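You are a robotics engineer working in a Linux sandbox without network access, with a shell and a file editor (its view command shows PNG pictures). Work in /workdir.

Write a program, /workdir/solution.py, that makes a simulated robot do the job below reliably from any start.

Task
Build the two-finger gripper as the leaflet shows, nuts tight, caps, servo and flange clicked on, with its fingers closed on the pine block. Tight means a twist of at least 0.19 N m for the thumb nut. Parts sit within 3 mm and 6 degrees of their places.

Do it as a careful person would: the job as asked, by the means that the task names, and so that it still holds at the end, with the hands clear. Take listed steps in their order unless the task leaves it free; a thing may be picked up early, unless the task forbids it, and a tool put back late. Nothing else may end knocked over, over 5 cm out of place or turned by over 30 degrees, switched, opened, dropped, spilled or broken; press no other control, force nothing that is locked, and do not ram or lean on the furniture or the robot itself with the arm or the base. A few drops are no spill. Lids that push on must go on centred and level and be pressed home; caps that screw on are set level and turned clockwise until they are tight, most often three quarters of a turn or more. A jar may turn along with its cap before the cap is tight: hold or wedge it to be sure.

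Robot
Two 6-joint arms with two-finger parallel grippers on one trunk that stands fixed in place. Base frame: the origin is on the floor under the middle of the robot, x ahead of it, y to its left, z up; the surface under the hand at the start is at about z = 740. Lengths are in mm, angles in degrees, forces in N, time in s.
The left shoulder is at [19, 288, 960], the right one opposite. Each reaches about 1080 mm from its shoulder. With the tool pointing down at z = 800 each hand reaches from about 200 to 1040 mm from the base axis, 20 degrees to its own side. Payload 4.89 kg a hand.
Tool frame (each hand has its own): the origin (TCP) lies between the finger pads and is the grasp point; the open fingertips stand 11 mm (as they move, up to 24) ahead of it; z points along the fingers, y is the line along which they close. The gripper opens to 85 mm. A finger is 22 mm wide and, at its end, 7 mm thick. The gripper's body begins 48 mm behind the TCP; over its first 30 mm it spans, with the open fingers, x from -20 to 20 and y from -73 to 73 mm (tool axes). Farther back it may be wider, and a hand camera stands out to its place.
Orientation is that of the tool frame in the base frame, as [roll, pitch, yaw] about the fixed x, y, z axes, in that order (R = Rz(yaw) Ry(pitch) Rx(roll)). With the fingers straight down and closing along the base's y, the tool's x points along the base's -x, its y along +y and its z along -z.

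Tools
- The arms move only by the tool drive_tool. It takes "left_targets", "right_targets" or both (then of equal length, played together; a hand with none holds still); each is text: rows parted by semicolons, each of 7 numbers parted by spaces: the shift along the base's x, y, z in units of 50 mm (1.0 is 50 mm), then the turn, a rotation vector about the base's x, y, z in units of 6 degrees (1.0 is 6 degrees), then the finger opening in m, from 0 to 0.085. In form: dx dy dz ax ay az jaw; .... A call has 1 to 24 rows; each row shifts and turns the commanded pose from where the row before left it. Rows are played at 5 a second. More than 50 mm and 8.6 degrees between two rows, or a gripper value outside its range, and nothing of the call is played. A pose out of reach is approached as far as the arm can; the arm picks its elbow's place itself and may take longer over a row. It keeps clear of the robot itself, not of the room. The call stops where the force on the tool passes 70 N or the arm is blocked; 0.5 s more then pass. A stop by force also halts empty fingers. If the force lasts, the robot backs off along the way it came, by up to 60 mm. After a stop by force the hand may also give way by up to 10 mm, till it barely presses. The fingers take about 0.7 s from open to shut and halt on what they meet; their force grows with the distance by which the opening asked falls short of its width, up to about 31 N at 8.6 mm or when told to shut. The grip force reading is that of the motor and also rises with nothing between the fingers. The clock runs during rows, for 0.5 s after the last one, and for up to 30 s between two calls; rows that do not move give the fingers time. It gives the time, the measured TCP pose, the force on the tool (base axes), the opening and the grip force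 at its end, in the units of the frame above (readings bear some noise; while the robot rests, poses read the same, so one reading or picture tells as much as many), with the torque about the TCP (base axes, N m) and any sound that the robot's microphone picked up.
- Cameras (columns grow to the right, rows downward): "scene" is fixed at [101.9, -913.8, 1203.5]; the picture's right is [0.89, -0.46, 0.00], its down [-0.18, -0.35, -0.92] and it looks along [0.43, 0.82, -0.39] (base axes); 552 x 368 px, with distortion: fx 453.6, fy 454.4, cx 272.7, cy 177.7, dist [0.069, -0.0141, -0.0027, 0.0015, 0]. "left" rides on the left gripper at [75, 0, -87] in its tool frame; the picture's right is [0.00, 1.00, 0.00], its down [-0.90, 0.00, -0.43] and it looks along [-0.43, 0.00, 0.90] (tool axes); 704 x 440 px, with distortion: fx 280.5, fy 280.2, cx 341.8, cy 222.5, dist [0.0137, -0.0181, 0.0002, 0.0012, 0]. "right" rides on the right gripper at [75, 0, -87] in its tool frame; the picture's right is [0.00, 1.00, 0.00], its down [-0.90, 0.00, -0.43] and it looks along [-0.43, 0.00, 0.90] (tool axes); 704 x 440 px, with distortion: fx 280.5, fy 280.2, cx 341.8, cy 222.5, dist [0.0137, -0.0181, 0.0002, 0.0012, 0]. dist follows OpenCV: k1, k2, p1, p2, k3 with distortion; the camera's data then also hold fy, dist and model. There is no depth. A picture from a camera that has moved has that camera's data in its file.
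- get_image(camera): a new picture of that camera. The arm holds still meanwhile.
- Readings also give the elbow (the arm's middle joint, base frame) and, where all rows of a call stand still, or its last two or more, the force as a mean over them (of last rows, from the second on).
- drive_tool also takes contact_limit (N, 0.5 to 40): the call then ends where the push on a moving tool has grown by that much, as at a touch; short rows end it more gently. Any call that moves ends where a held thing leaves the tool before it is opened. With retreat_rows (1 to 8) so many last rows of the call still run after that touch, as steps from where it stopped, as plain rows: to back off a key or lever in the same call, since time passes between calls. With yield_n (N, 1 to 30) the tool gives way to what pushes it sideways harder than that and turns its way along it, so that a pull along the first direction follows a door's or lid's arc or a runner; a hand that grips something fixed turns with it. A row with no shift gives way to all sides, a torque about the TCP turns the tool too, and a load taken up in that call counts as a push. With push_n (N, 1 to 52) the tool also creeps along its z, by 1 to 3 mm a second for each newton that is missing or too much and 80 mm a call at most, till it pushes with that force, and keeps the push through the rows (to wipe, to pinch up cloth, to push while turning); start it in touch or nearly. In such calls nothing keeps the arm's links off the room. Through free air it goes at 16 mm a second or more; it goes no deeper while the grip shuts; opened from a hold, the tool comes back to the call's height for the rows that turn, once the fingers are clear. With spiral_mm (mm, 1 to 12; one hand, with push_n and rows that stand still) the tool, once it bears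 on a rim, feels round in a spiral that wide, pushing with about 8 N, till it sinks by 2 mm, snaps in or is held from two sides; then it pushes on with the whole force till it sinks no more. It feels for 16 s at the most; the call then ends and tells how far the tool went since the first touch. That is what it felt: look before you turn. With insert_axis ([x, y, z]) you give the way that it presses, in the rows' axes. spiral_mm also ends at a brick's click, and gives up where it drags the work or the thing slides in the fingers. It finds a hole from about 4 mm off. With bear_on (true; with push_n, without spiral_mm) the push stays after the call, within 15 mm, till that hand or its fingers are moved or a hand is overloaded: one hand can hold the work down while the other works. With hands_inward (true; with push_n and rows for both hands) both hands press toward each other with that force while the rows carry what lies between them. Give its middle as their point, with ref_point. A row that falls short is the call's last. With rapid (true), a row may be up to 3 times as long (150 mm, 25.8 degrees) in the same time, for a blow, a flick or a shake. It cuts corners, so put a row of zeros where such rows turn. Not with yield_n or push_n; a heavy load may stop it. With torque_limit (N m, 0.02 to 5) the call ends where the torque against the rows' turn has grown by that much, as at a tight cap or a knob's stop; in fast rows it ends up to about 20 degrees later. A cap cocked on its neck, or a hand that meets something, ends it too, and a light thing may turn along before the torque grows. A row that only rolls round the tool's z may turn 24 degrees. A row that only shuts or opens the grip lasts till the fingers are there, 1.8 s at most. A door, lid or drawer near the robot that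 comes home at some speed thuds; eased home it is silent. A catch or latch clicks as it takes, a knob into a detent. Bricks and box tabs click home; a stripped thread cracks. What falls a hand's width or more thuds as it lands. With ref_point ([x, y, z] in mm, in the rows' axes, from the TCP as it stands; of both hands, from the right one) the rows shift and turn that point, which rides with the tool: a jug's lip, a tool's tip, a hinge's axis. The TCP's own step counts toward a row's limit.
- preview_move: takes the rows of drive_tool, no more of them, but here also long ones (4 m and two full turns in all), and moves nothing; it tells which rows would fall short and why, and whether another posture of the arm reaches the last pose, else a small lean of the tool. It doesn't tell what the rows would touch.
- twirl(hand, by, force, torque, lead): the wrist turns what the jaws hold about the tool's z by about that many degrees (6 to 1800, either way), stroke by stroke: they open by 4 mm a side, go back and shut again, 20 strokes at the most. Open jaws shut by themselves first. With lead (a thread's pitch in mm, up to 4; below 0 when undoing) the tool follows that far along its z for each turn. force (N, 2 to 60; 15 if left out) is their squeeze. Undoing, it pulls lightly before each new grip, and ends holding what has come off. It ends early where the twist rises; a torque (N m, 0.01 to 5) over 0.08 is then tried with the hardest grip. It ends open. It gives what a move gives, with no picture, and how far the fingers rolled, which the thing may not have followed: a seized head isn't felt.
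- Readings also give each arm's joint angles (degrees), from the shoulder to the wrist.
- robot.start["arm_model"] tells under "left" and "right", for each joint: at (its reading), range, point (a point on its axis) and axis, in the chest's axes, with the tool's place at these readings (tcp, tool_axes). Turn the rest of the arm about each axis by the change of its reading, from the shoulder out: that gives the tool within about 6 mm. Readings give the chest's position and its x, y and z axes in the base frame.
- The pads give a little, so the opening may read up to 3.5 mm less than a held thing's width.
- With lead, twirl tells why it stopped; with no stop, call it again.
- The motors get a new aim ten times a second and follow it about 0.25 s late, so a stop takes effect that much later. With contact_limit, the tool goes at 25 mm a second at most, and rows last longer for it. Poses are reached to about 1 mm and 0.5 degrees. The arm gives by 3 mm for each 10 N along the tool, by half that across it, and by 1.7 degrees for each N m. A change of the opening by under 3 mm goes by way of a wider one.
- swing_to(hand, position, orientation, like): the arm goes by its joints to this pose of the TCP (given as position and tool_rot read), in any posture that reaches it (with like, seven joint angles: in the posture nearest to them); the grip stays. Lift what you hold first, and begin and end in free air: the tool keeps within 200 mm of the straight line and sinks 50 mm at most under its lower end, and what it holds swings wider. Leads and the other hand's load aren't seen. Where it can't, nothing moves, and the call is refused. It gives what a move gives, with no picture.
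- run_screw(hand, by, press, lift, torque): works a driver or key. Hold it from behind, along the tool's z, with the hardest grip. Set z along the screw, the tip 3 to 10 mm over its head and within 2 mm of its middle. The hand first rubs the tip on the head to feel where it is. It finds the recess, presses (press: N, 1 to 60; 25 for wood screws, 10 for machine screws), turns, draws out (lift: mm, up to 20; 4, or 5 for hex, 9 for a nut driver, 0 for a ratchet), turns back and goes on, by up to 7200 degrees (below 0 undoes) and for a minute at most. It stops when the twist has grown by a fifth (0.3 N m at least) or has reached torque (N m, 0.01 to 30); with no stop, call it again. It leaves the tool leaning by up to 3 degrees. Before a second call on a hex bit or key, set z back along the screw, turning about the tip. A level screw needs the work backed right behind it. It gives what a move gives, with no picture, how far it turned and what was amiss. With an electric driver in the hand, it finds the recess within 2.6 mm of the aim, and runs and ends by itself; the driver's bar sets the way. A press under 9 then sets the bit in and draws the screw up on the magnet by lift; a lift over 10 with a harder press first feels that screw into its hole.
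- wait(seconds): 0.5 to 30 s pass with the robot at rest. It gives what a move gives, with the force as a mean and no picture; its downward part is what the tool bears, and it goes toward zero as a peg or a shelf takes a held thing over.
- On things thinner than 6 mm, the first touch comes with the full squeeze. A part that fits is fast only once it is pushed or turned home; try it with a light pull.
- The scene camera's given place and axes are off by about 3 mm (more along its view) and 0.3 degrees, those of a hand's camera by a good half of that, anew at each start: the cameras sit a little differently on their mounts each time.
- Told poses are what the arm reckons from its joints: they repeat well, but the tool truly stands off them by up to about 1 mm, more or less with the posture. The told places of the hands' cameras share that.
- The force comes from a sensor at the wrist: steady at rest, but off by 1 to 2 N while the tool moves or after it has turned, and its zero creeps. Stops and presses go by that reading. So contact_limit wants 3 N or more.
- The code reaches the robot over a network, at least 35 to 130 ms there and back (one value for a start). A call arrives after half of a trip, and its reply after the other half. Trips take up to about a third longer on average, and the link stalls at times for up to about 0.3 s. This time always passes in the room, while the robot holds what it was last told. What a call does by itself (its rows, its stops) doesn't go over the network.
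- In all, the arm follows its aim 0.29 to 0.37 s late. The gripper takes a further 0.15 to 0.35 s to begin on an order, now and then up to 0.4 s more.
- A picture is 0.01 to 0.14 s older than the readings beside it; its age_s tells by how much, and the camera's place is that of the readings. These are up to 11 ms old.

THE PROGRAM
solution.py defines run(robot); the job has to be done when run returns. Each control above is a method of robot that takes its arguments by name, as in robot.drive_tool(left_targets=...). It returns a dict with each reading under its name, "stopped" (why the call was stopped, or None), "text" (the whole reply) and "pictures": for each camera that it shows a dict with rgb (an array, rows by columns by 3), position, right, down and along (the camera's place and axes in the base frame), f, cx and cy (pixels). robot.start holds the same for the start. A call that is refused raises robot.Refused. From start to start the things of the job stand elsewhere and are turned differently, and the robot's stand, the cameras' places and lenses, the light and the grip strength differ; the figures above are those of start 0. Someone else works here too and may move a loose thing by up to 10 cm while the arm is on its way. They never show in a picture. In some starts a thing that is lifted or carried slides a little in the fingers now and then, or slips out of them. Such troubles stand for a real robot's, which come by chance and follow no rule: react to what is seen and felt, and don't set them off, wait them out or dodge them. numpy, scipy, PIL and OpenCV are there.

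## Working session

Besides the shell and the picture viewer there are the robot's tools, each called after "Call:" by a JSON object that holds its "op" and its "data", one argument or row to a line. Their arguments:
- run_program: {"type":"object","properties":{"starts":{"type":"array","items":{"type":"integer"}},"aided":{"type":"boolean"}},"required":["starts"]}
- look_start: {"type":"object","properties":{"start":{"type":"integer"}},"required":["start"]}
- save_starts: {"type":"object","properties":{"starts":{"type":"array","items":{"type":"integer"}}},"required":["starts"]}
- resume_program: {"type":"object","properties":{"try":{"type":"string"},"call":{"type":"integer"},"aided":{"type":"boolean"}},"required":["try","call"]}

Start 0 reads:
time_s: 0.0
left_position: [546.3, 128.2, 995.4]
left_tool_rot: [180.0, 0.1, -179.9]
left_ft_force: [0.0, 0.0, 0.0]
left_moment: [0.0, 0.0, 0.0]
left_opening: 85.1
left_gripper_force: 0.1
left_joint angles: [17.3, 11.4, 0.0, 99.4, 110.9, 90.1, 17.5]
left_elbow: [137.8, 388.0, 1377.0]
right_position: [660.5, -394.6, 1022.2]
right_tool_rot: [-180.0, 0.0, 180.0]
right_ft_force: [0.0, 0.0, 0.0]
right_moment: [0.0, 0.0, 0.0]
right_opening: 85.1
right_gripper_force: 0.0
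right_joint angles: [-10.4, 14.8, 0.0, 90.9, 105.7, 90.0, -10.4]
right_elbow: [168.2, -433.1, 1370.9]
chest position: [0.1, -0.2, 960.0]
chest axes: [[1.0, 0.0, 0.0], [0.0, 1.0, 0.0], [0.0, 0.0, 1.0]]
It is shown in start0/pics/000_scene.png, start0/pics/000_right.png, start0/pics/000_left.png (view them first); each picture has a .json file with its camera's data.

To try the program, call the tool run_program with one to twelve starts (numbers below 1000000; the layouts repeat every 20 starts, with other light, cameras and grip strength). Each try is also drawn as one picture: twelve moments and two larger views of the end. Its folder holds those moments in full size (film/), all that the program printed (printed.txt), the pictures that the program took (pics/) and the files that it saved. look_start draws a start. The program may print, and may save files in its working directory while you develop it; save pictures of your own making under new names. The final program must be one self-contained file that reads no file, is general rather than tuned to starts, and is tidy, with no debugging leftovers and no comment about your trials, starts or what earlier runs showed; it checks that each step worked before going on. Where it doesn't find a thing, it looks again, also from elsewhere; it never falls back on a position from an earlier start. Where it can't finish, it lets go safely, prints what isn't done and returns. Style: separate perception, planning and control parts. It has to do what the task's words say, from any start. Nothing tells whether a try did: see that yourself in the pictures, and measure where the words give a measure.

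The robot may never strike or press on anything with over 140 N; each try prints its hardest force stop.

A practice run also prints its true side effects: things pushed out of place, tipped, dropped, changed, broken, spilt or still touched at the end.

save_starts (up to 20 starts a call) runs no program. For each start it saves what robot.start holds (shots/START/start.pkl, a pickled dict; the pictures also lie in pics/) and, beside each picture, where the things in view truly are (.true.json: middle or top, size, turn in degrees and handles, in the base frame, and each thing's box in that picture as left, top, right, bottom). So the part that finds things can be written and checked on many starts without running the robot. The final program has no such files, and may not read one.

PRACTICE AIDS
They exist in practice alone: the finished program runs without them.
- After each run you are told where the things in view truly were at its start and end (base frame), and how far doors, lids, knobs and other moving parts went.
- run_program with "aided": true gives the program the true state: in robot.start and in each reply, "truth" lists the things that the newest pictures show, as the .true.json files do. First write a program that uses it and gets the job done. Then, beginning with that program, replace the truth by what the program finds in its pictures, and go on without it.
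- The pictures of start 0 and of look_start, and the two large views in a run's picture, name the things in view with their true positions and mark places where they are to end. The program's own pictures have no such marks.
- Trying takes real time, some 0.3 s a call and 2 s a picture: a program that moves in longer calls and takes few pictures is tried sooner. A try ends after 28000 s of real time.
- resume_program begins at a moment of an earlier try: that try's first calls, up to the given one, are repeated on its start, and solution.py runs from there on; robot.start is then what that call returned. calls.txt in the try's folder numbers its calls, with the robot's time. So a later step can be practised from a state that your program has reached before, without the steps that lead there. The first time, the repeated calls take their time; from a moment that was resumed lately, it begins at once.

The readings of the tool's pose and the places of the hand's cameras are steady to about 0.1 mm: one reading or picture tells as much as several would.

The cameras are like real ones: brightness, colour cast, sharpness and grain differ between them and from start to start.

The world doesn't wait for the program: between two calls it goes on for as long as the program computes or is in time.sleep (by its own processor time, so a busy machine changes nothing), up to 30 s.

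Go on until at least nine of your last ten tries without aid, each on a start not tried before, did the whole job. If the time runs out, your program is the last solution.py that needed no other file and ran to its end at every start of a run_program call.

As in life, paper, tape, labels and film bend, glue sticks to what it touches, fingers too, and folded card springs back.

```bash
cd /workdir; ls -laR . | head -50; cat start0/pics/*.json; nproc; free -g; python3 -c "import sys, numpy, scipy, cv2; print(sys.version, numpy.__version__, scipy.__version__, cv2.__version__)"
```

```text
.:
total 16
drwxr-xr-x  4 agent agent 4096 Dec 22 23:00 .
drwxr-xr-x 22 root  root  4096 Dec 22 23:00 ..
drwxr-xr-x  2 agent agent 4096 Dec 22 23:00 pics
drwxr-xr-x  3 agent agent 4096 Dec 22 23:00 start0

./pics:
total 8
drwxr-xr-x 2 agent agent 4096 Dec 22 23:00 .
drwxr-xr-x 4 agent agent 4096 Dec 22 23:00 ..

./start0:
total 12
drwxr-xr-x 3 agent agent 4096 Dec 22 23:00 .
drwxr-xr-x 4 agent agent 4096 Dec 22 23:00 ..
drwxr-xr-x 2 agent agent 4096 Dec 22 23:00 pics

./start0/pics:
total 1136
drwxr-xr-x 2 agent agent   4096 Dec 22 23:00 .
drwxr-xr-x 3 agent agent   4096 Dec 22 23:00 ..
-rw-r--r-- 1 agent agent    270 Jan  1  1970 000_left.json
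-rw-r--r-- 1 agent agent 469038 Jan  1  1970 000_left.png
-rw-r--r-- 1 agent agent    274 Jan  1  1970 000_right.json
-rw-r--r-- 1 agent agent 371276 Jan  1  1970 000_right.png
-rw-r--r-- 1 agent agent    273 Jan  1  1970 000_scene.json
-rw-r--r-- 1 agent agent 297528 Jan  1  1970 000_scene.png
{"position": [471.6, 128.1, 1082.5], "right": [-0.001, 1.0, 0.0001], "down": [0.9025, 0.0008, 0.4306], "along": [0.4306, 0.0005, -0.9025], "f": 280.5, "cx": 341.8, "cy": 222.5, "fy": 280.2, "dist": [0.0137, -0.0181, 0.0002, 0.0012, 0], "model": "radial", "age_s": 0.076}{"position": [585.3, -393.0, 1109.7], "right": [0.0008, 1.0, -0.0006], "down": [0.9033, -0.0005, 0.4289], "along": [0.4289, -0.0009, -0.9033], "f": 280.5, "cx": 341.8, "cy": 222.5, "fy": 280.2, "dist": [0.0137, -0.0181, 0.0002, 0.0012, 0], "model": "radial", "age_s": 0.086}{"position": [101.9, -913.8, 1203.5], "right": [0.8868, -0.4622, 0.0], "down": [-0.1802, -0.3458, -0.9208], "along": [0.4256, 0.8166, -0.39], "f": 453.6, "cx": 272.7, "cy": 177.7, "fy": 454.4, "dist": [0.069, -0.0141, -0.0027, 0.0015, 0], "model": "radial", "age_s": 0.077}2
               total        used        free      shared  buff/cache   available
Mem:               3           0           3           0           0           3
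Swap:              0           0           0
3.13.15 (main, Aug  5 2026, 12:25:43) [GCC 15.3.0] 2.3.5 1.16.1 4.12.0
```

View /workdir/start0/pics/000_scene.png

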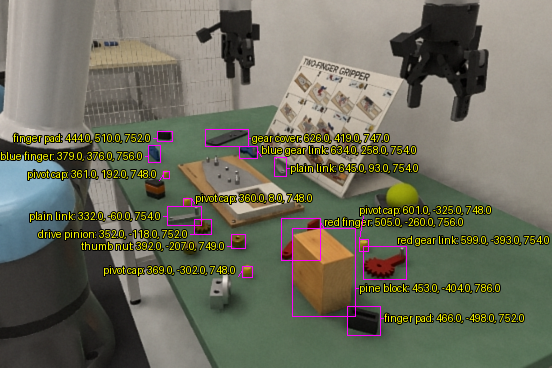

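View /workdir/start0/pics/000_right.png

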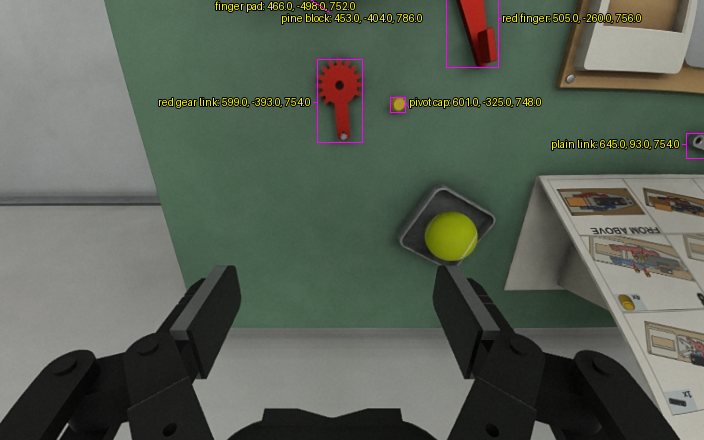

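View /workdir/start0/pics/000_left.png

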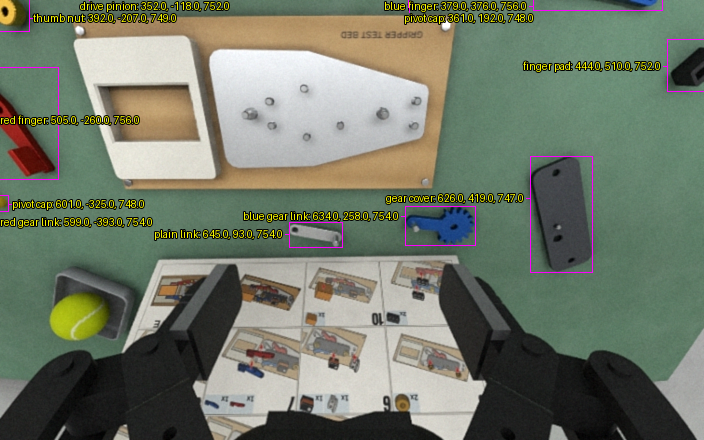

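Call:
{"op": "save_starts", "data": {
  "starts": [0,1,2,3,4,5,6,7,8,9,10,11,12,13,14,15,16,17,18,19]
}}

```text
shots/0: start.pkl, pics/000_scene.true.json, pics/000_right.true.json, pics/000_left.true.json
shots/1: start.pkl, pics/000_scene.true.json, pics/000_right.true.json, pics/000_left.true.json
shots/2: start.pkl, pics/000_scene.true.json, pics/000_right.true.json, pics/000_left.true.json
shots/3: start.pkl, pics/000_scene.true.json, pics/000_right.true.json, pics/000_left.true.json
shots/4: start.pkl, pics/000_scene.true.json, pics/000_right.true.json, pics/000_left.true.json
shots/5: start.pkl, pics/000_scene.true.json, pics/000_right.true.json, pics/000_left.true.json
shots/6: start.pkl, pics/000_scene.true.json, pics/000_right.true.json, pics/000_left.true.json
shots/7: start.pkl, pics/000_scene.true.json, pics/000_right.true.json, pics/000_left.true.json
shots/8: start.pkl, pics/000_scene.true.json, pics/000_right.true.json, pics/000_left.true.json
shots/9: start.pkl, pics/000_scene.true.json, pics/000_right.true.json, pics/000_left.true.json
shots/10: start.pkl, pics/000_scene.true.json, pics/000_right.true.json, pics/000_left.true.json
shots/11: start.pkl, pics/000_scene.true.json, pics/000_right.true.json, pics/000_left.true.json
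shots/12: start.pkl, pics/000_scene.true.json, pics/000_right.true.json, pics/000_left.true.json
shots/13: start.pkl, pics/000_scene.true.json, pics/000_right.true.json, pics/000_left.true.json
shots/14: start.pkl, pics/000_scene.true.json, pics/000_right.true.json, pics/000_left.true.json
shots/15: start.pkl, pics/000_scene.true.json, pics/000_right.true.json, pics/000_left.true.json
shots/16: start.pkl, pics/000_scene.true.json, pics/000_right.true.json, pics/000_left.true.json
shots/17: start.pkl, pics/000_scene.true.json, pics/000_right.true.json, pics/000_left.true.json
shots/18: start.pkl, pics/000_scene.true.json, pics/000_right.true.json, pics/000_left.true.json
shots/19: start.pkl, pics/000_scene.true.json, pics/000_right.true.json, pics/000_left.true.json
```

Call:
{"op": "look_start", "data": {
  "start": 1
}}

```text
time_s: 0.0
left_position: [624.9, 430.4, 999.1]
left_tool_rot: [180.0, 0.0, -180.0]
left_ft_force: [0.0, 0.0, 0.0]
left_moment: [0.0, 0.0, 0.0]
left_opening: 85.2
left_gripper_force: 0.1
left_joint angles: [-14.8, 11.0, 0.0, 99.2, 110.3, 90.0, -14.8]
left_elbow: [141.0, 433.9, 1377.0]
right_position: [667.8, -229.3, 998.9]
right_tool_rot: [-179.9, 0.0, 180.0]
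right_ft_force: [0.0, 0.0, 0.0]
right_moment: [0.0, 0.0, 0.0]
right_opening: 85.2
right_gripper_force: 0.0
right_joint angles: [5.3, 20.5, 0.0, 86.9, 107.4, 90.1, 5.3]
right_elbow: [207.1, -398.8, 1357.9]
chest position: [-0.1, -0.0, 960.0]
chest axes: [[1.0, 0.0, 0.0], [0.0, 1.0, 0.0], [0.0, 0.0, 1.0]]
pictures: runs/002_start1/pics/000_scene.png, runs/002_start1/pics/000_right.png, runs/002_start1/pics/000_left.png
```

```bash
cd /workdir; ls shots/0 shots/0/pics; for c in scene left right; do python3 -c "
import json,sys
d=json.load(open('shots/0/pics/000_$c.true.json'))
print(type(d))
for x in (d if isinstance(d,list) else d.items()): print(x)
"; done; python3 -c "
import pickle
d=pickle.load(open('shots/0/start.pkl','rb'))
for k,v in d.items():
    if k=='pictures':
        for c,p in v.items(): print(c,{a:(b if a!='rgb' else b.shape) for a,b in p.items()})
    else: print(k,repr(v))
"
```

```text
shots/0:
pics
start.pkl

shots/0/pics:
000_left.json
000_left.png
000_left.true.json
000_right.json
000_right.png
000_right.true.json
000_scene.json
000_scene.png
000_scene.true.json
<class 'dict'>
('time_s', 0.0)
('things', [{'name': 'blue gear link', 'centre': [634.0, 258.0, 754.0], 'size': [89.0, 53.0, 28.0], 'yaw': -97.0, 'tilt': 0, 'foot_top_z': [740.0, 768.0], 'box': [239, 146, 257, 158]}, {'name': 'plain link', 'centre': [645.0, 93.0, 754.0], 'size': [71.0, 16.0, 28.0], 'yaw': 78.0, 'tilt': 0, 'foot_top_z': [740.0, 768.0], 'box': [274, 157, 286, 176]}, {'name': 'blue finger', 'centre': [379.0, 376.0, 756.0], 'size': [127.0, 31.0, 32.0], 'yaw': -88.0, 'tilt': 0, 'foot_top_z': [740.0, 772.0], 'box': [148, 145, 160, 162]}, {'name': 'finger pad', 'centre': [444.0, 510.0, 752.0], 'size': [42.0, 20.0, 24.0], 'yaw': -44.0, 'tilt': 0, 'foot_top_z': [740.0, 764.0], 'box':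 [157, 131, 172, 141]}, {'name': 'red gear link', 'centre': [599.0, -393.0, 754.0], 'size': [90.0, 53.0, 28.0], 'yaw': 5.0, 'tilt': 0, 'foot_top_z': [740.0, 768.0], 'box': [363, 246, 406, 279]}, {'name': 'plain link', 'centre': [332.0, -60.0, 754.0], 'size': [71.0, 16.0, 28.0], 'yaw': -9.0, 'tilt': 0, 'foot_top_z': [740.0, 768.0], 'box': [167, 206, 201, 225]}, {'name': 'red finger', 'centre': [505.0, -260.0, 756.0], 'size': [127.0, 31.0, 32.0], 'yaw': 20.0, 'tilt': 0, 'foot_top_z': [740.0, 772.0], 'box': [281, 218, 320, 260]}, {'name': 'finger pad', 'centre': [466.0, -498.0, 752.0], 'size': [42.0, 20.0, 24.0], 'yaw': 132.0, 'tilt': 0, 'foot_top_z': [740.0, 764.0], 'box': [347, 306, 380, 335]}, {'name': 'drive pinion', 'centre': [352.0, -118.0, 752.0], 'size': [34.0, 35.0, 25.0], 'yaw': 160.0, 'tilt': 0, 'foot_top_z': [740.0, 765.0], 'box': [194, 219, 211, 234]}, {'name': 'gear cover', 'centre': [626.0, 419.0, 747.0], 'size': [164.0, 54.0, 15.0], 'yaw': -154.0, 'tilt': 0, 'foot_top_z': [740.0, 755.0], 'box': [205, 129, 248, 146]}, {'name': 'pine block', 'centre': [453.0, -404.0, 786.0], 'size': [93.0, 55.0, 93.0], 'yaw': -92.0, 'tilt': 0, 'foot_top_z': [740.0, 833.0], 'box': [292, 228, 355, 316]}, {'name': 'pivot cap', 'centre': [360.0, 8.0, 748.0], 'size': [16.0, 16.0, 16.0], 'yaw': 128.0, 'tilt': 0, 'foot_top_z': [740.0, 755.0], 'box': [183, 198, 191, 206]}, {'name': 'pivot cap', 'centre': [361.0, 192.0, 748.0], 'size': [16.0, 16.0, 16.0], 'yaw': 32.0, 'tilt': 0, 'foot_top_z': [740.0, 755.0], 'box': [163, 171, 169, 178]}, {'name': 'thumb nut', 'centre': [392.0, -207.0, 749.0], 'size': [26.0, 26.0, 18.0], 'yaw': 164.0, 'tilt': 0, 'foot_top_z': [740.0, 758.0], 'box': [231, 234, 245, 248]}, {'name': 'pivot cap', 'centre': [369.0, -302.0, 748.0], 'size': [16.0, 16.0, 16.0],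 'yaw': -111.0, 'tilt': 0, 'foot_top_z': [740.0, 755.0], 'box': [242, 266, 252, 277]}, {'name': 'pivot cap', 'centre': [601.0, -325.0, 748.0], 'size': [16.0, 16.0, 16.0], 'yaw': -31.0, 'tilt': 0, 'foot_top_z': [740.0, 755.0], 'box': [359, 239, 368, 251]}])
<class 'dict'>
('time_s', 0.0)
('things', [{'name': 'blue gear link', 'centre': [634.0, 258.0, 754.0], 'size': [89.0, 53.0, 28.0], 'yaw': -97.0, 'tilt': 0, 'foot_top_z': [740.0, 768.0], 'box': [405, 206, 475, 245]}, {'name': 'plain link', 'centre': [645.0, 93.0, 754.0], 'size': [71.0, 16.0, 28.0], 'yaw': 78.0, 'tilt': 0, 'foot_top_z': [740.0, 768.0], 'box': [289, 222, 342, 247]}, {'name': 'blue finger', 'centre': [379.0, 376.0, 756.0], 'size': [127.0, 31.0, 32.0], 'yaw': -88.0, 'tilt': 0, 'foot_top_z': [740.0, 772.0], 'box': [533, -31, 662, 10]}, {'name': 'finger pad', 'centre': [444.0, 510.0, 752.0], 'size': [42.0, 20.0, 24.0], 'yaw': -44.0, 'tilt': 0, 'foot_top_z': [740.0, 764.0], 'box': [667, 39, 724, 91]}, {'name': 'red gear link', 'centre': [599.0, -393.0, 754.0], 'size': [90.0, 53.0, 28.0], 'yaw': 5.0, 'tilt': 0, 'foot_top_z': [740.0, 768.0], 'box': [-44, 173, -19, 236]}, {'name': 'plain link', 'centre': [332.0, -60.0, 754.0], 'size': [71.0, 16.0, 28.0], 'yaw': -9.0, 'tilt': 0, 'foot_top_z': [740.0, 768.0]}, {'name': 'red finger', 'centre': [505.0, -260.0, 756.0], 'size': [127.0, 31.0, 32.0], 'yaw': 20.0, 'tilt': 0, 'foot_top_z': [740.0, 772.0], 'box': [-40, 67, 58, 179]}, {'name': 'finger pad', 'centre': [466.0, -498.0, 752.0], 'size': [42.0, 20.0, 24.0], 'yaw': 132.0, 'tilt': 0, 'foot_top_z': [740.0, 764.0]}, {'name': 'drive pinion', 'centre': [352.0, -118.0, 752.0], 'size': [34.0, 35.0, 25.0], 'yaw': 160.0, 'tilt': 0, 'foot_top_z': [740.0, 765.0], 'box': [80, -26, 98, -21]}, {'name': 'gear cover', 'centre': [626.0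, 419.0, 747.0], 'size': [164.0, 54.0, 15.0], 'yaw': -154.0, 'tilt': 0, 'foot_top_z': [740.0, 755.0], 'box': [530, 156, 592, 272]}, {'name': 'pine block', 'centre': [453.0, -404.0, 786.0], 'size': [93.0, 55.0, 93.0], 'yaw': -92.0, 'tilt': 0, 'foot_top_z': [740.0, 833.0]}, {'name': 'pivot cap', 'centre': [360.0, 8.0, 748.0], 'size': [16.0, 16.0, 16.0], 'yaw': 128.0, 'tilt': 0, 'foot_top_z': [740.0, 755.0]}, {'name': 'pivot cap', 'centre': [361.0, 192.0, 748.0], 'size': [16.0, 16.0, 16.0], 'yaw': 32.0, 'tilt': 0, 'foot_top_z': [740.0, 755.0], 'box': [404, -33, 415, -31]}, {'name': 'thumb nut', 'centre': [392.0, -207.0, 749.0], 'size': [26.0, 26.0, 18.0], 'yaw': 164.0, 'tilt': 0, 'foot_top_z': [740.0, 758.0], 'box': [-9, -8, 29, 31]}, {'name': 'pivot cap', 'centre': [369.0, -302.0, 748.0], 'size': [16.0, 16.0, 16.0], 'yaw': -111.0, 'tilt': 0, 'foot_top_z': [740.0, 755.0]}, {'name': 'pivot cap', 'centre': [601.0, -325.0, 748.0], 'size': [16.0, 16.0, 16.0], 'yaw': -31.0, 'tilt': 0, 'foot_top_z': [740.0, 755.0], 'box': [-14, 195, 8, 211]}])
<class 'dict'>
('time_s', 0.0)
('things', [{'name': 'blue gear link', 'centre': [634.0, 258.0, 754.0], 'size': [89.0, 53.0, 28.0], 'yaw': -97.0, 'tilt': 0, 'foot_top_z': [740.0, 768.0]}, {'name': 'plain link', 'centre': [645.0, 93.0, 754.0], 'size': [71.0, 16.0, 28.0], 'yaw': 78.0, 'tilt': 0, 'foot_top_z': [740.0, 768.0], 'box': [686, 133, 730, 158]}, {'name': 'blue finger', 'centre': [379.0, 376.0, 756.0], 'size': [127.0, 31.0, 32.0], 'yaw': -88.0, 'tilt': 0, 'foot_top_z': [740.0, 772.0]}, {'name': 'finger pad', 'centre': [444.0, 510.0, 752.0], 'size': [42.0, 20.0, 24.0], 'yaw': -44.0, 'tilt': 0, 'foot_top_z': [740.0, 764.0]}, {'name': 'red gear link', 'centre': [599.0, -393.0, 754.0], 'size': [90.0, 53.0, 28.0], 'yaw': 5.0, 'tilt': 0, 'foot_top_z':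 [740.0, 768.0], 'box': [317, 59, 362, 142]}, {'name': 'plain link', 'centre': [332.0, -60.0, 754.0], 'size': [71.0, 16.0, 28.0], 'yaw': -9.0, 'tilt': 0, 'foot_top_z': [740.0, 768.0]}, {'name': 'red finger', 'centre': [505.0, -260.0, 756.0], 'size': [127.0, 31.0, 32.0], 'yaw': 20.0, 'tilt': 0, 'foot_top_z': [740.0, 772.0], 'box': [446, -33, 498, 67]}, {'name': 'finger pad', 'centre': [466.0, -498.0, 752.0], 'size': [42.0, 20.0, 24.0], 'yaw': 132.0, 'tilt': 0, 'foot_top_z': [740.0, 764.0], 'box': [215, -33, 247, -15]}, {'name': 'drive pinion', 'centre': [352.0, -118.0, 752.0], 'size': [34.0, 35.0, 25.0], 'yaw': 160.0, 'tilt': 0, 'foot_top_z': [740.0, 765.0]}, {'name': 'gear cover', 'centre': [626.0, 419.0, 747.0], 'size': [164.0, 54.0, 15.0], 'yaw': -154.0, 'tilt': 0, 'foot_top_z': [740.0, 755.0]}, {'name': 'pine block', 'centre': [453.0, -404.0, 786.0], 'size': [93.0, 55.0, 93.0], 'yaw': -92.0, 'tilt': 0, 'foot_top_z': [740.0, 833.0], 'box': [281, -33, 377, -21]}, {'name': 'pivot cap', 'centre': [360.0, 8.0, 748.0], 'size': [16.0, 16.0, 16.0], 'yaw': 128.0, 'tilt': 0, 'foot_top_z': [740.0, 755.0]}, {'name': 'pivot cap', 'centre': [361.0, 192.0, 748.0], 'size': [16.0, 16.0, 16.0], 'yaw': 32.0, 'tilt': 0, 'foot_top_z': [740.0, 755.0]}, {'name': 'thumb nut', 'centre': [392.0, -207.0, 749.0], 'size': [26.0, 26.0, 18.0], 'yaw': 164.0, 'tilt': 0, 'foot_top_z': [740.0, 758.0]}, {'name': 'pivot cap', 'centre': [369.0, -302.0, 748.0], 'size': [16.0, 16.0, 16.0], 'yaw': -111.0, 'tilt': 0, 'foot_top_z': [740.0, 755.0]}, {'name': 'pivot cap', 'centre': [601.0, -325.0, 748.0], 'size': [16.0, 16.0, 16.0], 'yaw': -31.0, 'tilt': 0, 'foot_top_z': [740.0, 755.0], 'box': [390, 97, 405, 112]}])
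stopped None
text 'time_s: 0.0\nleft_position: [546.3, 128.2, 995.4]\nleft_tool_rot: [180.0, 0.1, -179.9]\nleft_ft_force: [0.0, 0.0, 0.0]\nleft_moment: [0.0, 0.0, 0.0]\nleft_opening: 85.1\nleft_gripper_force: 0.1\nleft_joint angles: [17.3, 11.4, 0.0, 99.4, 110.9, 90.1, 17.5]\nleft_elbow: [137.8, 388.0, 1377.0]\nright_position: [660.5, -394.6, 1022.2]\nright_tool_rot: [-180.0, 0.0, 180.0]\nright_ft_force: [0.0, 0.0, 0.0]\nright_moment: [0.0, 0.0, 0.0]\nright_opening: 85.1\nright_gripper_force: 0.0\nright_joint angles: [-10.4, 14.8, 0.0, 90.9, 105.7, 90.0, -10.4]\nright_elbow: [168.2, -433.1, 1370.9]\nchest position: [0.1, -0.2, 960.0]\nchest axes: [[1.0, 0.0, 0.0], [0.0, 1.0, 0.0], [0.0, 0.0, 1.0]]'
time_s 0.0
left_position [546.3, 128.2, 995.4]
left_tool_rot [180.0, 0.1, -179.9]
left_ft_force [0.0, 0.0, 0.0]
left_moment [0.0, 0.0, 0.0]
left_opening 85.1
left_gripper_force 0.1
left_joint angles [17.3, 11.4, 0.0, 99.4, 110.9, 90.1, 17.5]
left_elbow [137.8, 388.0, 1377.0]
right_position [660.5, -394.6, 1022.2]
right_tool_rot [-180.0, 0.0, 180.0]
right_ft_force [0.0, 0.0, 0.0]
right_moment [0.0, 0.0, 0.0]
right_opening 85.1
right_gripper_force 0.0
right_joint angles [-10.4, 14.8, 0.0, 90.9, 105.7, 90.0, -10.4]
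right_elbow [168.2, -433.1, 1370.9]
chest position [0.1, -0.2, 960.0]
chest axes [[1.0, 0.0, 0.0], [0.0, 1.0, 0.0], [0.0, 0.0, 1.0]]
scene {'position': array([ 101.9, -913.8, 1203.5]), 'right': array([ 0.8868, -0.4622,  0.    ]), 'down': array([-0.1802, -0.3458, -0.9208]), 'along': array([ 0.4256,  0.8166, -0.39  ]), 'f': 453.6, 'cx': 272.7, 'cy': 177.7, 'fy': 454.4, 'dist': array([ 0.069 , -0.0141, -0.0027,  0.0015,  0.    ]), 'model': 'radial', 'age_s': 0.077, 'rgb': (368, 552, 3)}
right {'position': array([ 585.3, -393. , 1109.7]), 'right': array([ 8.e-04,  1.e+00, -6.e-04]), 'down': array([ 9.033e-01, -5.000e-04,  4.289e-01]), 'along': array([ 4.289e-01, -9.000e-04, -9.033e-01]), 'f': 280.5, 'cx': 341.8, 'cy': 222.5, 'fy': 280.2, 'dist': array([ 0.0137, -0.0181,  0.0002,  0.0012,  0.    ]), 'model': 'radial', 'age_s': 0.086, 'rgb': (440, 704, 3)}
left {'position': array([ 471.6,  128.1, 1082.5]), 'right': array([-1.e-03,  1.e+00,  1.e-04]), 'down': array([9.025e-01, 8.000e-04, 4.306e-01]), 'along': array([ 4.306e-01,  5.000e-04, -9.025e-01]), 'f': 280.5, 'cx': 341.8, 'cy': 222.5, 'fy': 280.2, 'dist': array([ 0.0137, -0.0181,  0.0002,  0.0012,  0.    ]), 'model': 'radial', 'age_s': 0.076, 'rgb': (440, 704, 3)}
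arm_model {'left': {'at': [17.34, 11.45, 0.0, 99.36, 110.91, 90.07, 17.45], 'range': [[-170.0, 170.0], [-95.0, 112.0], [0.0, 0.0], [2.0, 164.0], [-66.0, 273.0], [-170.0, 170.0], [-175.0, 175.0]], 'point': [[60.0, 420.0, 0.0], [18.9, 288.3, 0.0], [18.9, 288.3, 0.0], [138.4, 388.2, 416.5], [488.2, 278.9, 277.3], [450.3, 157.7, 277.3], [546.0, 128.0, 177.4]], 'axis': [[0.0, 0.0, -1.0], [0.2981, 0.9545, 0.0], [0.0, 0.0, 0.0], [0.2981, 0.9545, 0.0], [-0.2981, -0.9545, 0.0], [0.9545, -0.2981, 0.0017], [-0.002, -0.0007, 1.0]], 'slides': [False, False, False, False, False, False, False], 'tcp': [546.3, 128.0, 35.4], 'tool_axes': [[-1.0, -0.0019, -0.002], [-0.0019, 1.0, 0.0007], [0.002, 0.0007, -1.0]]}, 'right': {'at': [-10.44, 14.83, 0.0, 90.92, 105.74, 90.01, -10.44], 'range': [[-170.0, 170.0], [-95.0, 112.0], [0.0, 0.0], [2.0, 164.0], [-66.0, 273.0], [-170.0, 170.0], [-175.0, 175.0]], 'point': [[60.0, -420.0, 0.0], [85.0, -284.3, 0.0], [85.0, -284.3, 0.0], [168.2, -432.8, 410.8], [539.3, -501.2, 304.5], [562.3, -376.3, 304.5], [660.6, -394.4, 204.4]], 'axis': [[0.0, 0.0, 1.0], [0.1812, 0.9835, 0.0], [0.0, 0.0, 0.0], [0.1812, 0.9835, 0.0], [-0.1812, -0.9835, 0.0], [-0.9835, 0.1812, 0.0001], [-0.0001, -0.0001, -1.0]], 'slides': [False, False, False, False, False, False, False], 'tcp': [660.6, -394.4, 62.4], 'tool_axes': [[-1.0, 0.0, 0.0001], [0.0, 1.0, -0.0001], [-0.0001, -0.0001, -1.0]]}}
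```

View /workdir/runs/002_start1/pics/000_scene.png

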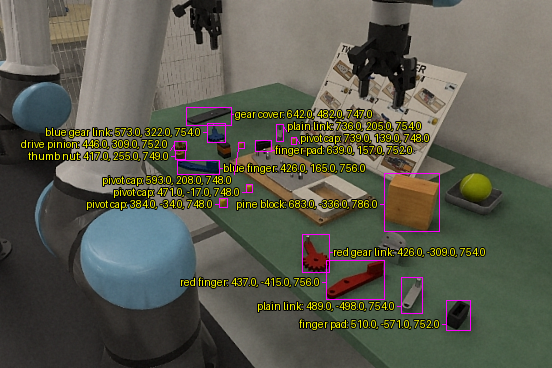

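```bash
cd /workdir; python3 - <<'E'
import json
for s in range(20):
    d=json.load(open(f'shots/{s}/pics/000_scene.true.json'))
    al={}
    for c in ['scene','left','right']:
        for t in json.load(open(f'shots/{s}/pics/000_{c}.true.json'))['things']:
            al[(t['name'],tuple(t['centre']))]=t
    print(s,len(al),'; '.join(f"{t['name']} {t['centre'][0]:.0f},{t['centre'][1]:.0f},{t['centre'][2]:.0f} y{t['yaw']:.0f}" for t in al.values()))
    if s<4: print('    ',{t['name']:t['size'] for t in al.values()})
E
```

```text
0 16 blue gear link 634,258,754 y-97; plain link 645,93,754 y78; blue finger 379,376,756 y-88; finger pad 444,510,752 y-44; red gear link 599,-393,754 y5; plain link 332,-60,754 y-9; red finger 505,-260,756 y20; finger pad 466,-498,752 y132; drive pinion 352,-118,752 y160; gear cover 626,419,747 y-154; pine block 453,-404,786 y-92; pivot cap 360,8,748 y128; pivot cap 361,192,748 y32; thumb nut 392,-207,749 y164; pivot cap 369,-302,748 y-111; pivot cap 601,-325,748 y-31
     {'blue gear link': [89.0, 53.0, 28.0], 'plain link': [71.0, 16.0, 28.0], 'blue finger': [127.0, 31.0, 32.0], 'finger pad': [42.0, 20.0, 24.0], 'red gear link': [90.0, 53.0, 28.0], 'red finger': [127.0, 31.0, 32.0], 'drive pinion': [34.0, 35.0, 25.0], 'gear cover': [164.0, 54.0, 15.0], 'pine block': [93.0, 55.0, 93.0], 'pivot cap': [16.0, 16.0, 16.0], 'thumb nut': [26.0, 26.0, 18.0]}
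1 16 blue gear link 573,322,754 y66; plain link 736,205,754 y49; blue finger 426,165,756 y-52; finger pad 639,157,752 y169; red gear link 426,-309,754 y66; plain link 489,-498,754 y19; red finger 437,-415,756 y-14; finger pad 510,-571,752 y-170; drive pinion 446,309,752 y-40; gear cover 642,482,747 y-172; pine block 683,-336,786 y115; pivot cap 739,139,748 y-163; pivot cap 593,208,748 y4; thumb nut 417,255,749 y-7; pivot cap 384,-34,748 y179; pivot cap 471,-17,748 y3
     {'blue gear link': [89.0, 53.0, 28.0], 'plain link': [71.0, 16.0, 28.0], 'blue finger': [127.0, 31.0, 32.0], 'finger pad': [42.0, 20.0, 24.0], 'red gear link': [90.0, 53.0, 28.0], 'red finger': [127.0, 31.0, 32.0], 'drive pinion': [34.0, 35.0, 25.0], 'gear cover': [164.0, 54.0, 15.0], 'pine block': [93.0, 55.0, 93.0], 'pivot cap': [16.0, 16.0, 16.0], 'thumb nut': [26.0, 26.0, 18.0]}
2 16 blue gear link 836,249,754 y-19; plain link 414,3,754 y24; blue finger 588,257,756 y-67; finger pad 395,-95,752 y-25; red gear link 459,-535,754 y65; plain link 732,-352,754 y71; red finger 467,-375,756 y69; finger pad 588,-393,752 y104; drive pinion 535,-275,752 y-99; gear cover 648,446,747 y-83; pine block 613,-481,786 y-170; pivot cap 412,215,748 y119; pivot cap 694,237,748 y35; thumb nut 493,308,749 y-70; pivot cap 586,-277,748 y-18; pivot cap 400,-346,748 y176
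     {'blue gear link': [89.0, 53.0, 28.0], 'plain link': [71.0, 16.0, 28.0], 'blue finger': [127.0, 31.0, 32.0], 'finger pad': [42.0, 20.0, 24.0], 'red gear link': [90.0, 53.0, 28.0], 'red finger': [127.0, 31.0, 32.0], 'drive pinion': [34.0, 35.0, 25.0], 'gear cover': [164.0, 54.0, 15.0], 'pine block': [93.0, 55.0, 93.0], 'pivot cap': [16.0, 16.0, 16.0], 'thumb nut': [26.0, 26.0, 18.0]}
3 16 blue gear link 619,290,754 y-122; plain link 277,235,754 y-96; blue finger 385,208,756 y179; finger pad 523,271,752 y28; red gear link 633,-309,754 y46; plain link 376,-200,754 y-56; red finger 416,-402,756 y-106; finger pad 311,-325,752 y118; drive pinion 349,86,752 y-88; gear cover 401,356,747 y-144; pine block 653,-506,786 y2; pivot cap 638,16,748 y-140; pivot cap 497,169,748 y-98; thumb nut 616,129,749 y143; pivot cap 385,-32,748 y-129; pivot cap 366,-139,748 y51
     {'blue gear link': [89.0, 53.0, 28.0], 'plain link': [71.0, 16.0, 28.0], 'blue finger': [127.0, 31.0, 32.0], 'finger pad': [42.0, 20.0, 24.0], 'red gear link': [90.0, 53.0, 28.0], 'red finger': [127.0, 31.0, 32.0], 'drive pinion': [34.0, 35.0, 25.0], 'gear cover': [164.0, 54.0, 15.0], 'pine block': [93.0, 55.0, 93.0], 'pivot cap': [16.0, 16.0, 16.0], 'thumb nut': [26.0, 26.0, 18.0]}
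4 16 blue gear link 666,301,754 y8; plain link 580,242,754 y92; blue finger 494,173,756 y-102; finger pad 413,395,752 y-30; red gear link 661,-362,754 y-167; plain link 457,-537,754 y-161; red finger 527,-455,756 y-87; finger pad 474,-343,752 y-13; drive pinion 415,-105,752 y158; gear cover 420,193,747 y-89; pine block 729,-537,786 y39; pivot cap 451,47,748 y22; pivot cap 598,375,748 y71; thumb nut 502,296,749 y-5; pivot cap 479,-11,748 y174; pivot cap 475,-432,748 y-18
5 16 blue gear link 602,268,754 y118; plain link 662,-93,754 y-68; blue finger 433,262,756 y-75; finger pad 394,136,752 y0; red gear link 619,-269,754 y-131; plain link 351,-253,754 y-90; red finger 577,-485,756 y55; finger pad 392,-539,752 y37; drive pinion 514,277,752 y-75; gear cover 429,433,747 y-20; pine block 436,-402,786 y85; pivot cap 366,298,748 y41; pivot cap 353,259,748 y-175; thumb nut 377,-56,749 y-78; pivot cap 407,-120,748 y53; pivot cap 451,-282,748 y-66
6 16 blue gear link 738,333,754 y31; plain link 727,26,754 y117; blue finger 537,233,756 y-120; finger pad 400,-81,752 y27; red gear link 699,-302,754 y-87; plain link 409,-183,754 y90; red finger 692,-494,756 y-119; finger pad 452,53,752 y105; drive pinion 384,-277,752 y-137; gear cover 534,418,747 y142; pine block 516,-504,786 y-19; pivot cap 646,182,748 y-54; pivot cap 390,125,748 y157; thumb nut 486,-141,749 y162; pivot cap 368,-167,748 y-118; pivot cap 462,-378,748 y-33
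7 16 blue gear link 514,304,754 y-6; plain link 639,130,754 y-63; blue finger 354,383,756 y103; finger pad 345,252,752 y-75; red gear link 602,-346,754 y-80; plain link 407,-335,754 y126; red finger 411,-248,756 y178; finger pad 289,-231,752 y132; drive pinion 298,122,752 y108; gear cover 553,427,747 y166; pine block 451,-498,786 y-17; pivot cap 407,360,748 y-92; pivot cap 564,223,748 y145; thumb nut 369,32,749 y81; pivot cap 393,201,748 y39; pivot cap 650,-210,748 y43
8 16 blue gear link 699,241,754 y-142; plain link 440,11,754 y-167; blue finger 407,324,756 y-61; finger pad 494,438,752 y122; red gear link 420,-273,754 y-98; plain link 568,-381,754 y-82; red finger 446,-426,756 y-76; finger pad 513,-325,752 y160; drive pinion 728,-111,752 y-110; gear cover 667,387,747 y134; pine block 620,-567,786 y8; pivot cap 421,146,748 y-74; pivot cap 530,177,748 y126; thumb nut 493,294,749 y-44; pivot cap 647,-337,748 y-62; pivot cap 600,-300,748 y-73
9 16 blue gear link 707,402,754 y-104; plain link 535,273,754 y-88; blue finger 673,216,756 y-60; finger pad 530,361,752 y-176; red gear link 678,-467,754 y-166; plain link 393,-538,754 y37; red finger 483,-341,756 y-100; finger pad 614,-240,752 y-167; drive pinion 684,78,752 y42; gear cover 461,486,747 y-21; pine block 367,-259,786 y-101; pivot cap 333,-91,748 y139; pivot cap 435,-34,748 y-139; thumb nut 409,89,749 y-56; pivot cap 388,-12,748 y-78; pivot cap 388,-61,748 y59
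10 16 blue gear link 615,294,754 y-102; plain link 328,253,754 y8; blue finger 314,72,756 y93; finger pad 640,384,752 y-135; red gear link 533,-284,754 y161; plain link 349,-372,754 y-36; red finger 427,-293,756 y87; finger pad 323,-231,752 y102; drive pinion 369,80,752 y-18; gear cover 492,589,747 y-23; pine block 591,-452,786 y-104; pivot cap 576,388,748 y-67; pivot cap 631,54,748 y34; thumb nut 347,-82,749 y-66; pivot cap 274,-48,748 y-80; pivot cap 632,-96,748 y-86
11 16 blue gear link 374,379,754 y-159; plain link 507,322,754 y-122; blue finger 415,141,756 y-99; finger pad 501,226,752 y-75; red gear link 565,-410,754 y4; plain link 538,-316,754 y-179; red finger 417,-393,756 y144; finger pad 458,-496,752 y40; drive pinion 623,-116,752 y81; gear cover 312,36,747 y-101; pine block 422,-613,786 y69; pivot cap 550,153,748 y121; pivot cap 512,157,748 y-147; thumb nut 614,-194,749 y163; pivot cap 285,-266,748 y-41; pivot cap 304,-565,748 y-57
12 16 blue gear link 555,632,754 y-161; plain link 680,330,754 y108; blue finger 579,439,756 y-43; finger pad 462,385,752 y-119; red gear link 701,-181,754 y101; plain link 578,-138,754 y-177; red finger 505,-224,756 y-92; finger pad 526,-403,752 y71; drive pinion 402,123,752 y38; gear cover 819,452,747 y-62; pine block 601,-313,786 y-9; pivot cap 449,327,748 y31; pivot cap 529,358,748 y122; thumb nut 454,38,749 y132; pivot cap 381,-109,748 y132; pivot cap 463,-37,748 y15
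13 16 blue gear link 700,352,754 y-56; plain link 639,154,754 y-86; blue finger 508,326,756 y-22; finger pad 350,14,752 y-151; red gear link 587,-272,754 y-165; plain link 289,-35,754 y-109; red finger 439,-277,756 y-26; finger pad 319,-334,752 y-115; drive pinion 396,295,752 y89; gear cover 590,471,747 y1; pine block 393,-494,786 y-75; pivot cap 325,195,748 y-31; pivot cap 351,252,748 y-24; thumb nut 294,-125,749 y102; pivot cap 344,-90,748 y-34; pivot cap 460,-350,748 y-174
14 16 blue gear link 629,376,754 y-133; plain link 334,11,754 y-16; blue finger 478,328,756 y-97; finger pad 285,391,752 y-2; red gear link 609,-45,754 y94; plain link 583,-168,754 y-5; red finger 567,-338,756 y-71; finger pad 356,-315,752 y-109; drive pinion 354,157,752 y-94; gear cover 416,519,747 y-166; pine block 496,-484,786 y119; pivot cap 333,431,748 y169; pivot cap 387,-68,748 y-38; thumb nut 349,297,749 y162; pivot cap 333,-49,748 y-135; pivot cap 401,-200,748 y-102
15 16 blue gear link 658,279,754 y5; plain link 795,304,754 y-139; blue finger 548,330,756 y-85; finger pad 761,397,752 y-62; red gear link 728,-304,754 y75; plain link 631,-470,754 y-65; red finger 543,-354,756 y23; finger pad 758,-422,752 y-8; drive pinion 462,215,752 y157; gear cover 531,481,747 y-31; pine block 519,-544,786 y50; pivot cap 415,-49,748 y-124; pivot cap 679,200,748 y-163; thumb nut 474,-42,749 y155; pivot cap 494,-245,748 y102; pivot cap 423,-258,748 y-78
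16 16 blue gear link 649,341,754 y-3; plain link 715,214,754 y-37; blue finger 422,397,756 y64; finger pad 605,506,752 y-69; red gear link 735,-141,754 y-59; plain link 672,-274,754 y-39; red finger 448,-104,756 y-87; finger pad 465,-244,752 y-61; drive pinion 432,60,752 y-95; gear cover 587,603,747 y9; pine block 475,-353,786 y155; pivot cap 397,148,748 y117; pivot cap 418,299,748 y-168; thumb nut 563,324,749 y-94; pivot cap 740,-31,748 y48; pivot cap 387,-81,748 y44
17 16 blue gear link 506,327,754 y-91; plain link 329,357,754 y97; blue finger 569,236,756 y-178; finger pad 679,260,752 y76; red gear link 536,-248,754 y-143; plain link 664,-83,754 y-48; red finger 488,-381,756 y-171; finger pad 364,-510,752 y-165; drive pinion 688,107,752 y27; gear cover 467,472,747 y-140; pine block 616,-416,786 y102; pivot cap 431,236,748 y174; pivot cap 424,-73,748 y76; thumb nut 396,-151,749 y34; pivot cap 386,-38,748 y124; pivot cap 388,-458,748 y-55
18 16 blue gear link 711,389,754 y-9; plain link 362,262,754 y154; blue finger 508,283,756 y167; finger pad 374,322,752 y93; red gear link 640,-367,754 y-102; plain link 510,-321,754 y10; red finger 398,-464,756 y96; finger pad 548,-182,752 y14; drive pinion 369,-224,752 y116; gear cover 602,561,747 y-50; pine block 504,-452,786 y180; pivot cap 392,203,748 y155; thumb nut 620,281,749 y154; pivot cap 456,-219,748 y-17; pivot cap 355,-147,748 y153; thumb nut 527,-253,749 y85
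19 16 blue gear link 697,488,754 y65; plain link 388,449,754 y79; blue finger 531,424,756 y56; finger pad 398,207,752 y109; red gear link 594,-243,754 y-16; plain link 459,-331,754 y-66; red finger 669,-431,756 y86; finger pad 525,-169,752 y-179; drive pinion 713,56,752 y56; gear cover 516,582,747 y29; pine block 422,-195,786 y-164; pivot cap 728,207,748 y-66; pivot cap 443,391,748 y-73; thumb nut 787,349,749 y-176; pivot cap 462,37,748 y43; pivot cap 430,-67,748 y152
```

```bash
cd /workdir; mkdir -p tmp; python3 - <<'E'
from PIL import Image
import pickle
for k in range(2):
    W=Image.new('RGB',(552*3,368*4))
    for i in range(10):
        d=pickle.load(open(f'shots/{k*10+i}/start.pkl','rb'))
        W.paste(Image.fromarray(d['pictures']['scene']['rgb']),(552*(i%3),368*(i//3)))
    W.save(f'tmp/scenes{k}.png')
E
```

```text
(no output)
```

View /workdir/tmp/scenes0.png

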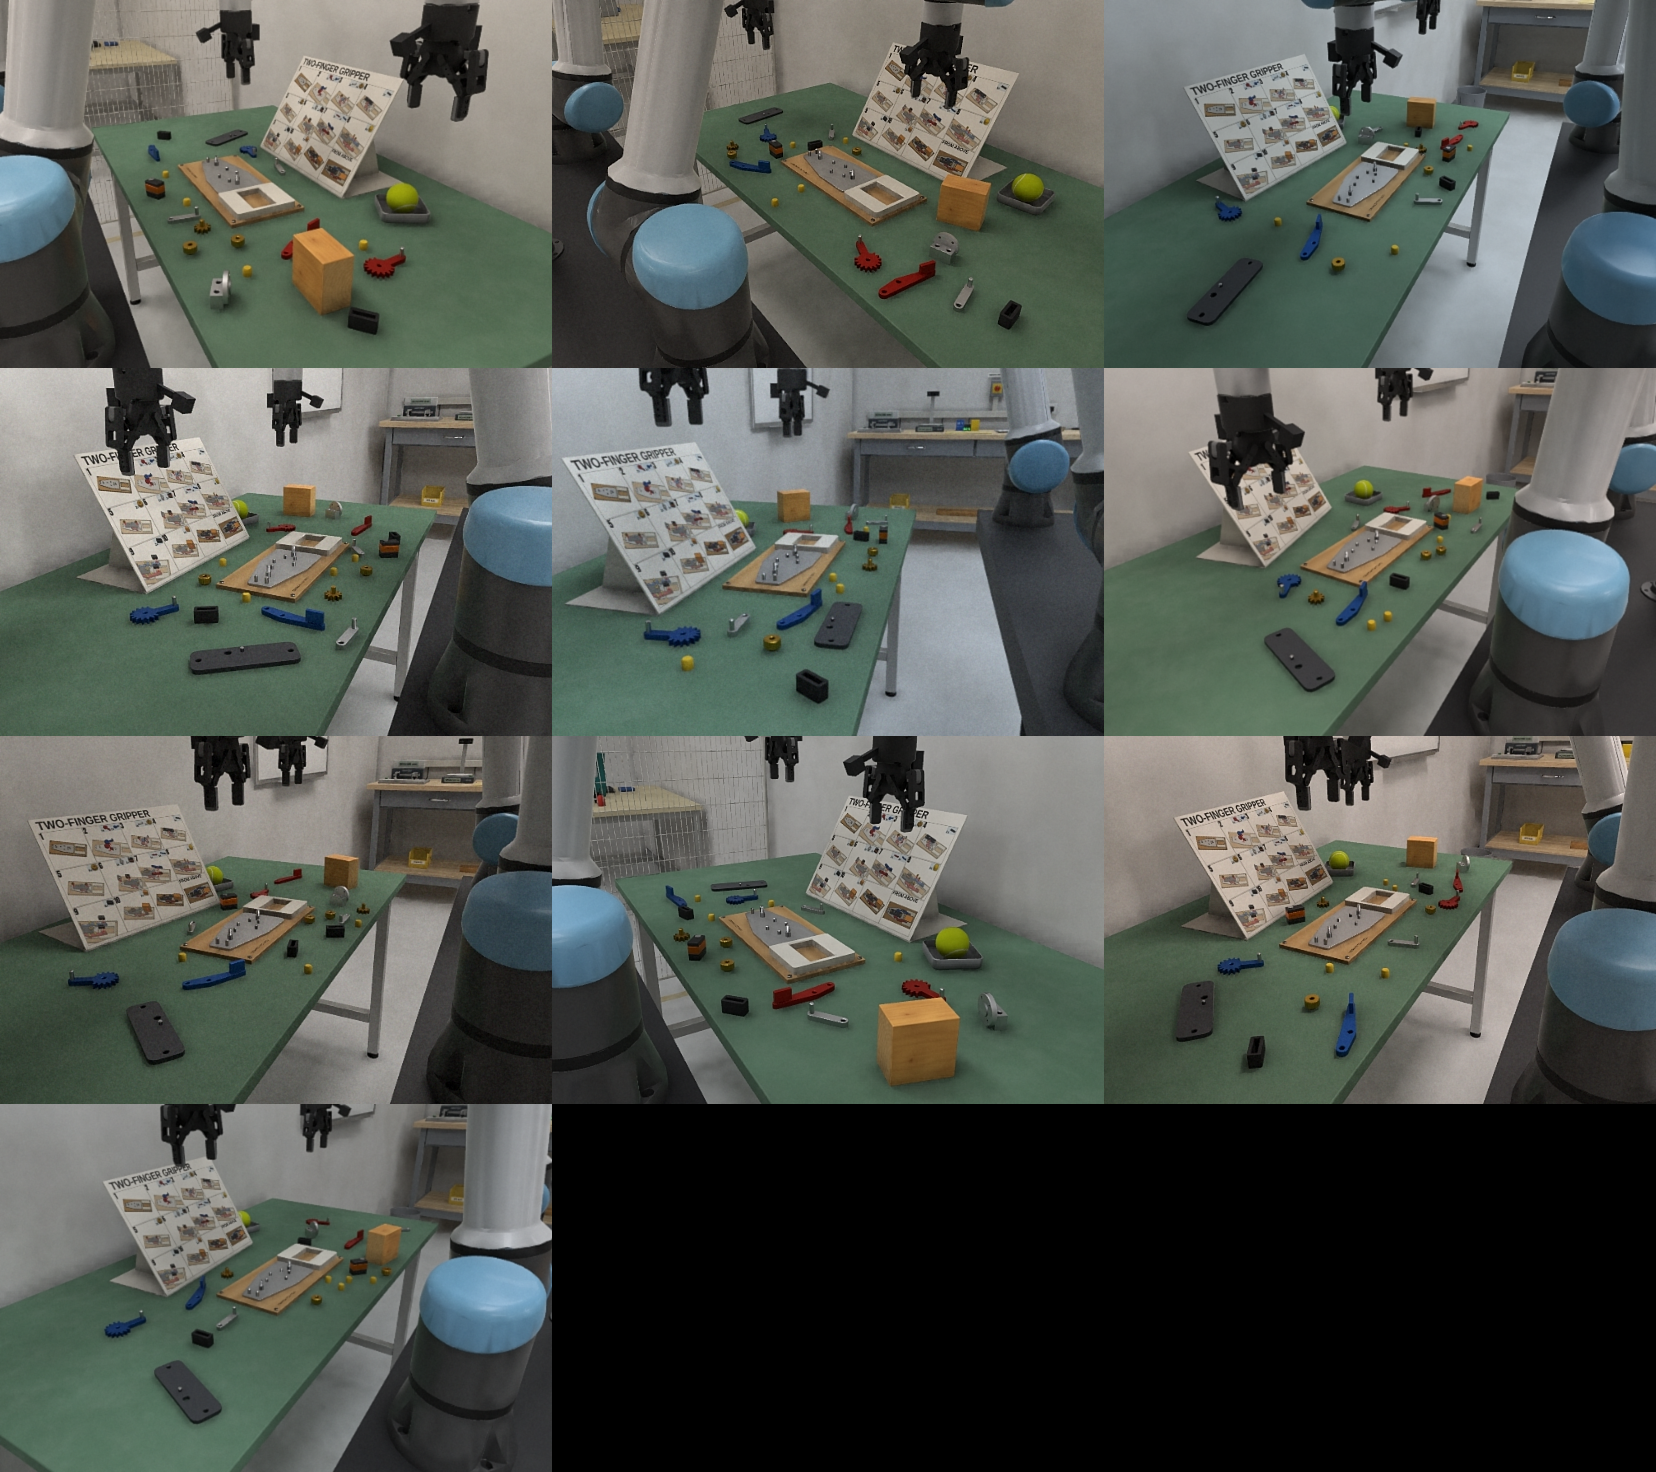

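```bash
cd /workdir; cat > devlib.py <<'E'
import json, numpy as np, cv2
from PIL import Image
def load(png):
    d=json.load(open(png[:-4]+'.json')); d['rgb']=np.array(Image.open(png).convert('RGB'))
    for k in ('position','right','down','along','dist'): d[k]=np.array(d[k],float)
    return d
def K(p): return np.array([[p['f'],0,p['cx']],[0,p['fy'],p['cy']],[0,0,1.]])
def ray(p,uv):
    uv=np.array(uv,float).reshape(-1,1,2)
    n=cv2.undistortPoints(uv,K(p),p['dist']).reshape(-1,2)
    return n[:,:1]*p['right']+n[:,1:]*p['down']+p['along']
def onz(p,uv,z):
    r=ray(p,uv); return p['position']+r*((z-p['position'][2])/r[:,2:])
def proj(p,P):
    P=np.array(P,float).reshape(-1,3)-p['position']
    x=P@p['right'];y=P@p['down'];z=P@p['along'];x=x/z;y=y/z
    k1,k2,p1,p2,k3=p['dist'];r=x*x+y*y;g=1+k1*r+k2*r*r+k3*r**3
    return np.stack([(x*g+2*p1*x*y+p2*(r+2*x*x))*p['f']+p['cx'],(y*g+p1*(r+2*y*y)+2*p2*x*y)*p['fy']+p['cy']],1)
def tri(obs):
    A=np.zeros((3,3));b=np.zeros(3)
    for p,uv in obs:
        d=ray(p,uv)[0];d/=np.linalg.norm(d);M=np.eye(3)-np.outer(d,d);A+=M;b+=M@p['position']
    return np.linalg.solve(A,b)
def ortho(p,o,ex,ey,w,h,res):
    u,v=np.meshgrid(np.arange(int(w/res))*res,np.arange(int(h/res))*res)
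    P=np.array(o,float)+u[...,None]*np.array(ex,float)+v[...,None]*np.array(ey,float)
    q=proj(p,P).reshape(u.shape+(2,)).astype(np.float32)
    return cv2.remap(p['rgb'],q[...,0],q[...,1],cv2.INTER_CUBIC)
E
python3 - <<'E'
from devlib import *
np.set_printoptions(precision=1,suppress=True)
L=load('shots/0/pics/000_left.png');S=load('shots/0/pics/000_scene.png')
print(onz(L,[(160,260),(458,255)],740))
print(onz(S,[(261,146),(346,198)],740))
a,b=onz(L,[(160,260),(458,255)],740)
for uv,base in (((302,56),b),((404,63),a)):
    r=ray(S,uv)[0]; e=(b-a)/np.linalg.norm(b-a)
    t=((base-S['position'])@e)/(r@e); print(S['position']+t*r)
print(onz(L,[(72,16),(455,17),(432,188),(124,189)],748))
E
```

```text
[[ 695.3 -134.3  740. ]
 [ 686.3  294.2  740. ]]
[[ 692.7  299.1  740. ]
 [ 704.5 -132.6  740. ]]
[ 832.6  297.2 1003.4]
[ 837.  -131.3 1040.4]
[[ 403.3 -141.1  748. ]
 [ 408.2  238.5  748. ]
 [ 583.4  240.5  748. ]
 [ 585.  -144.3  748. ]]
```

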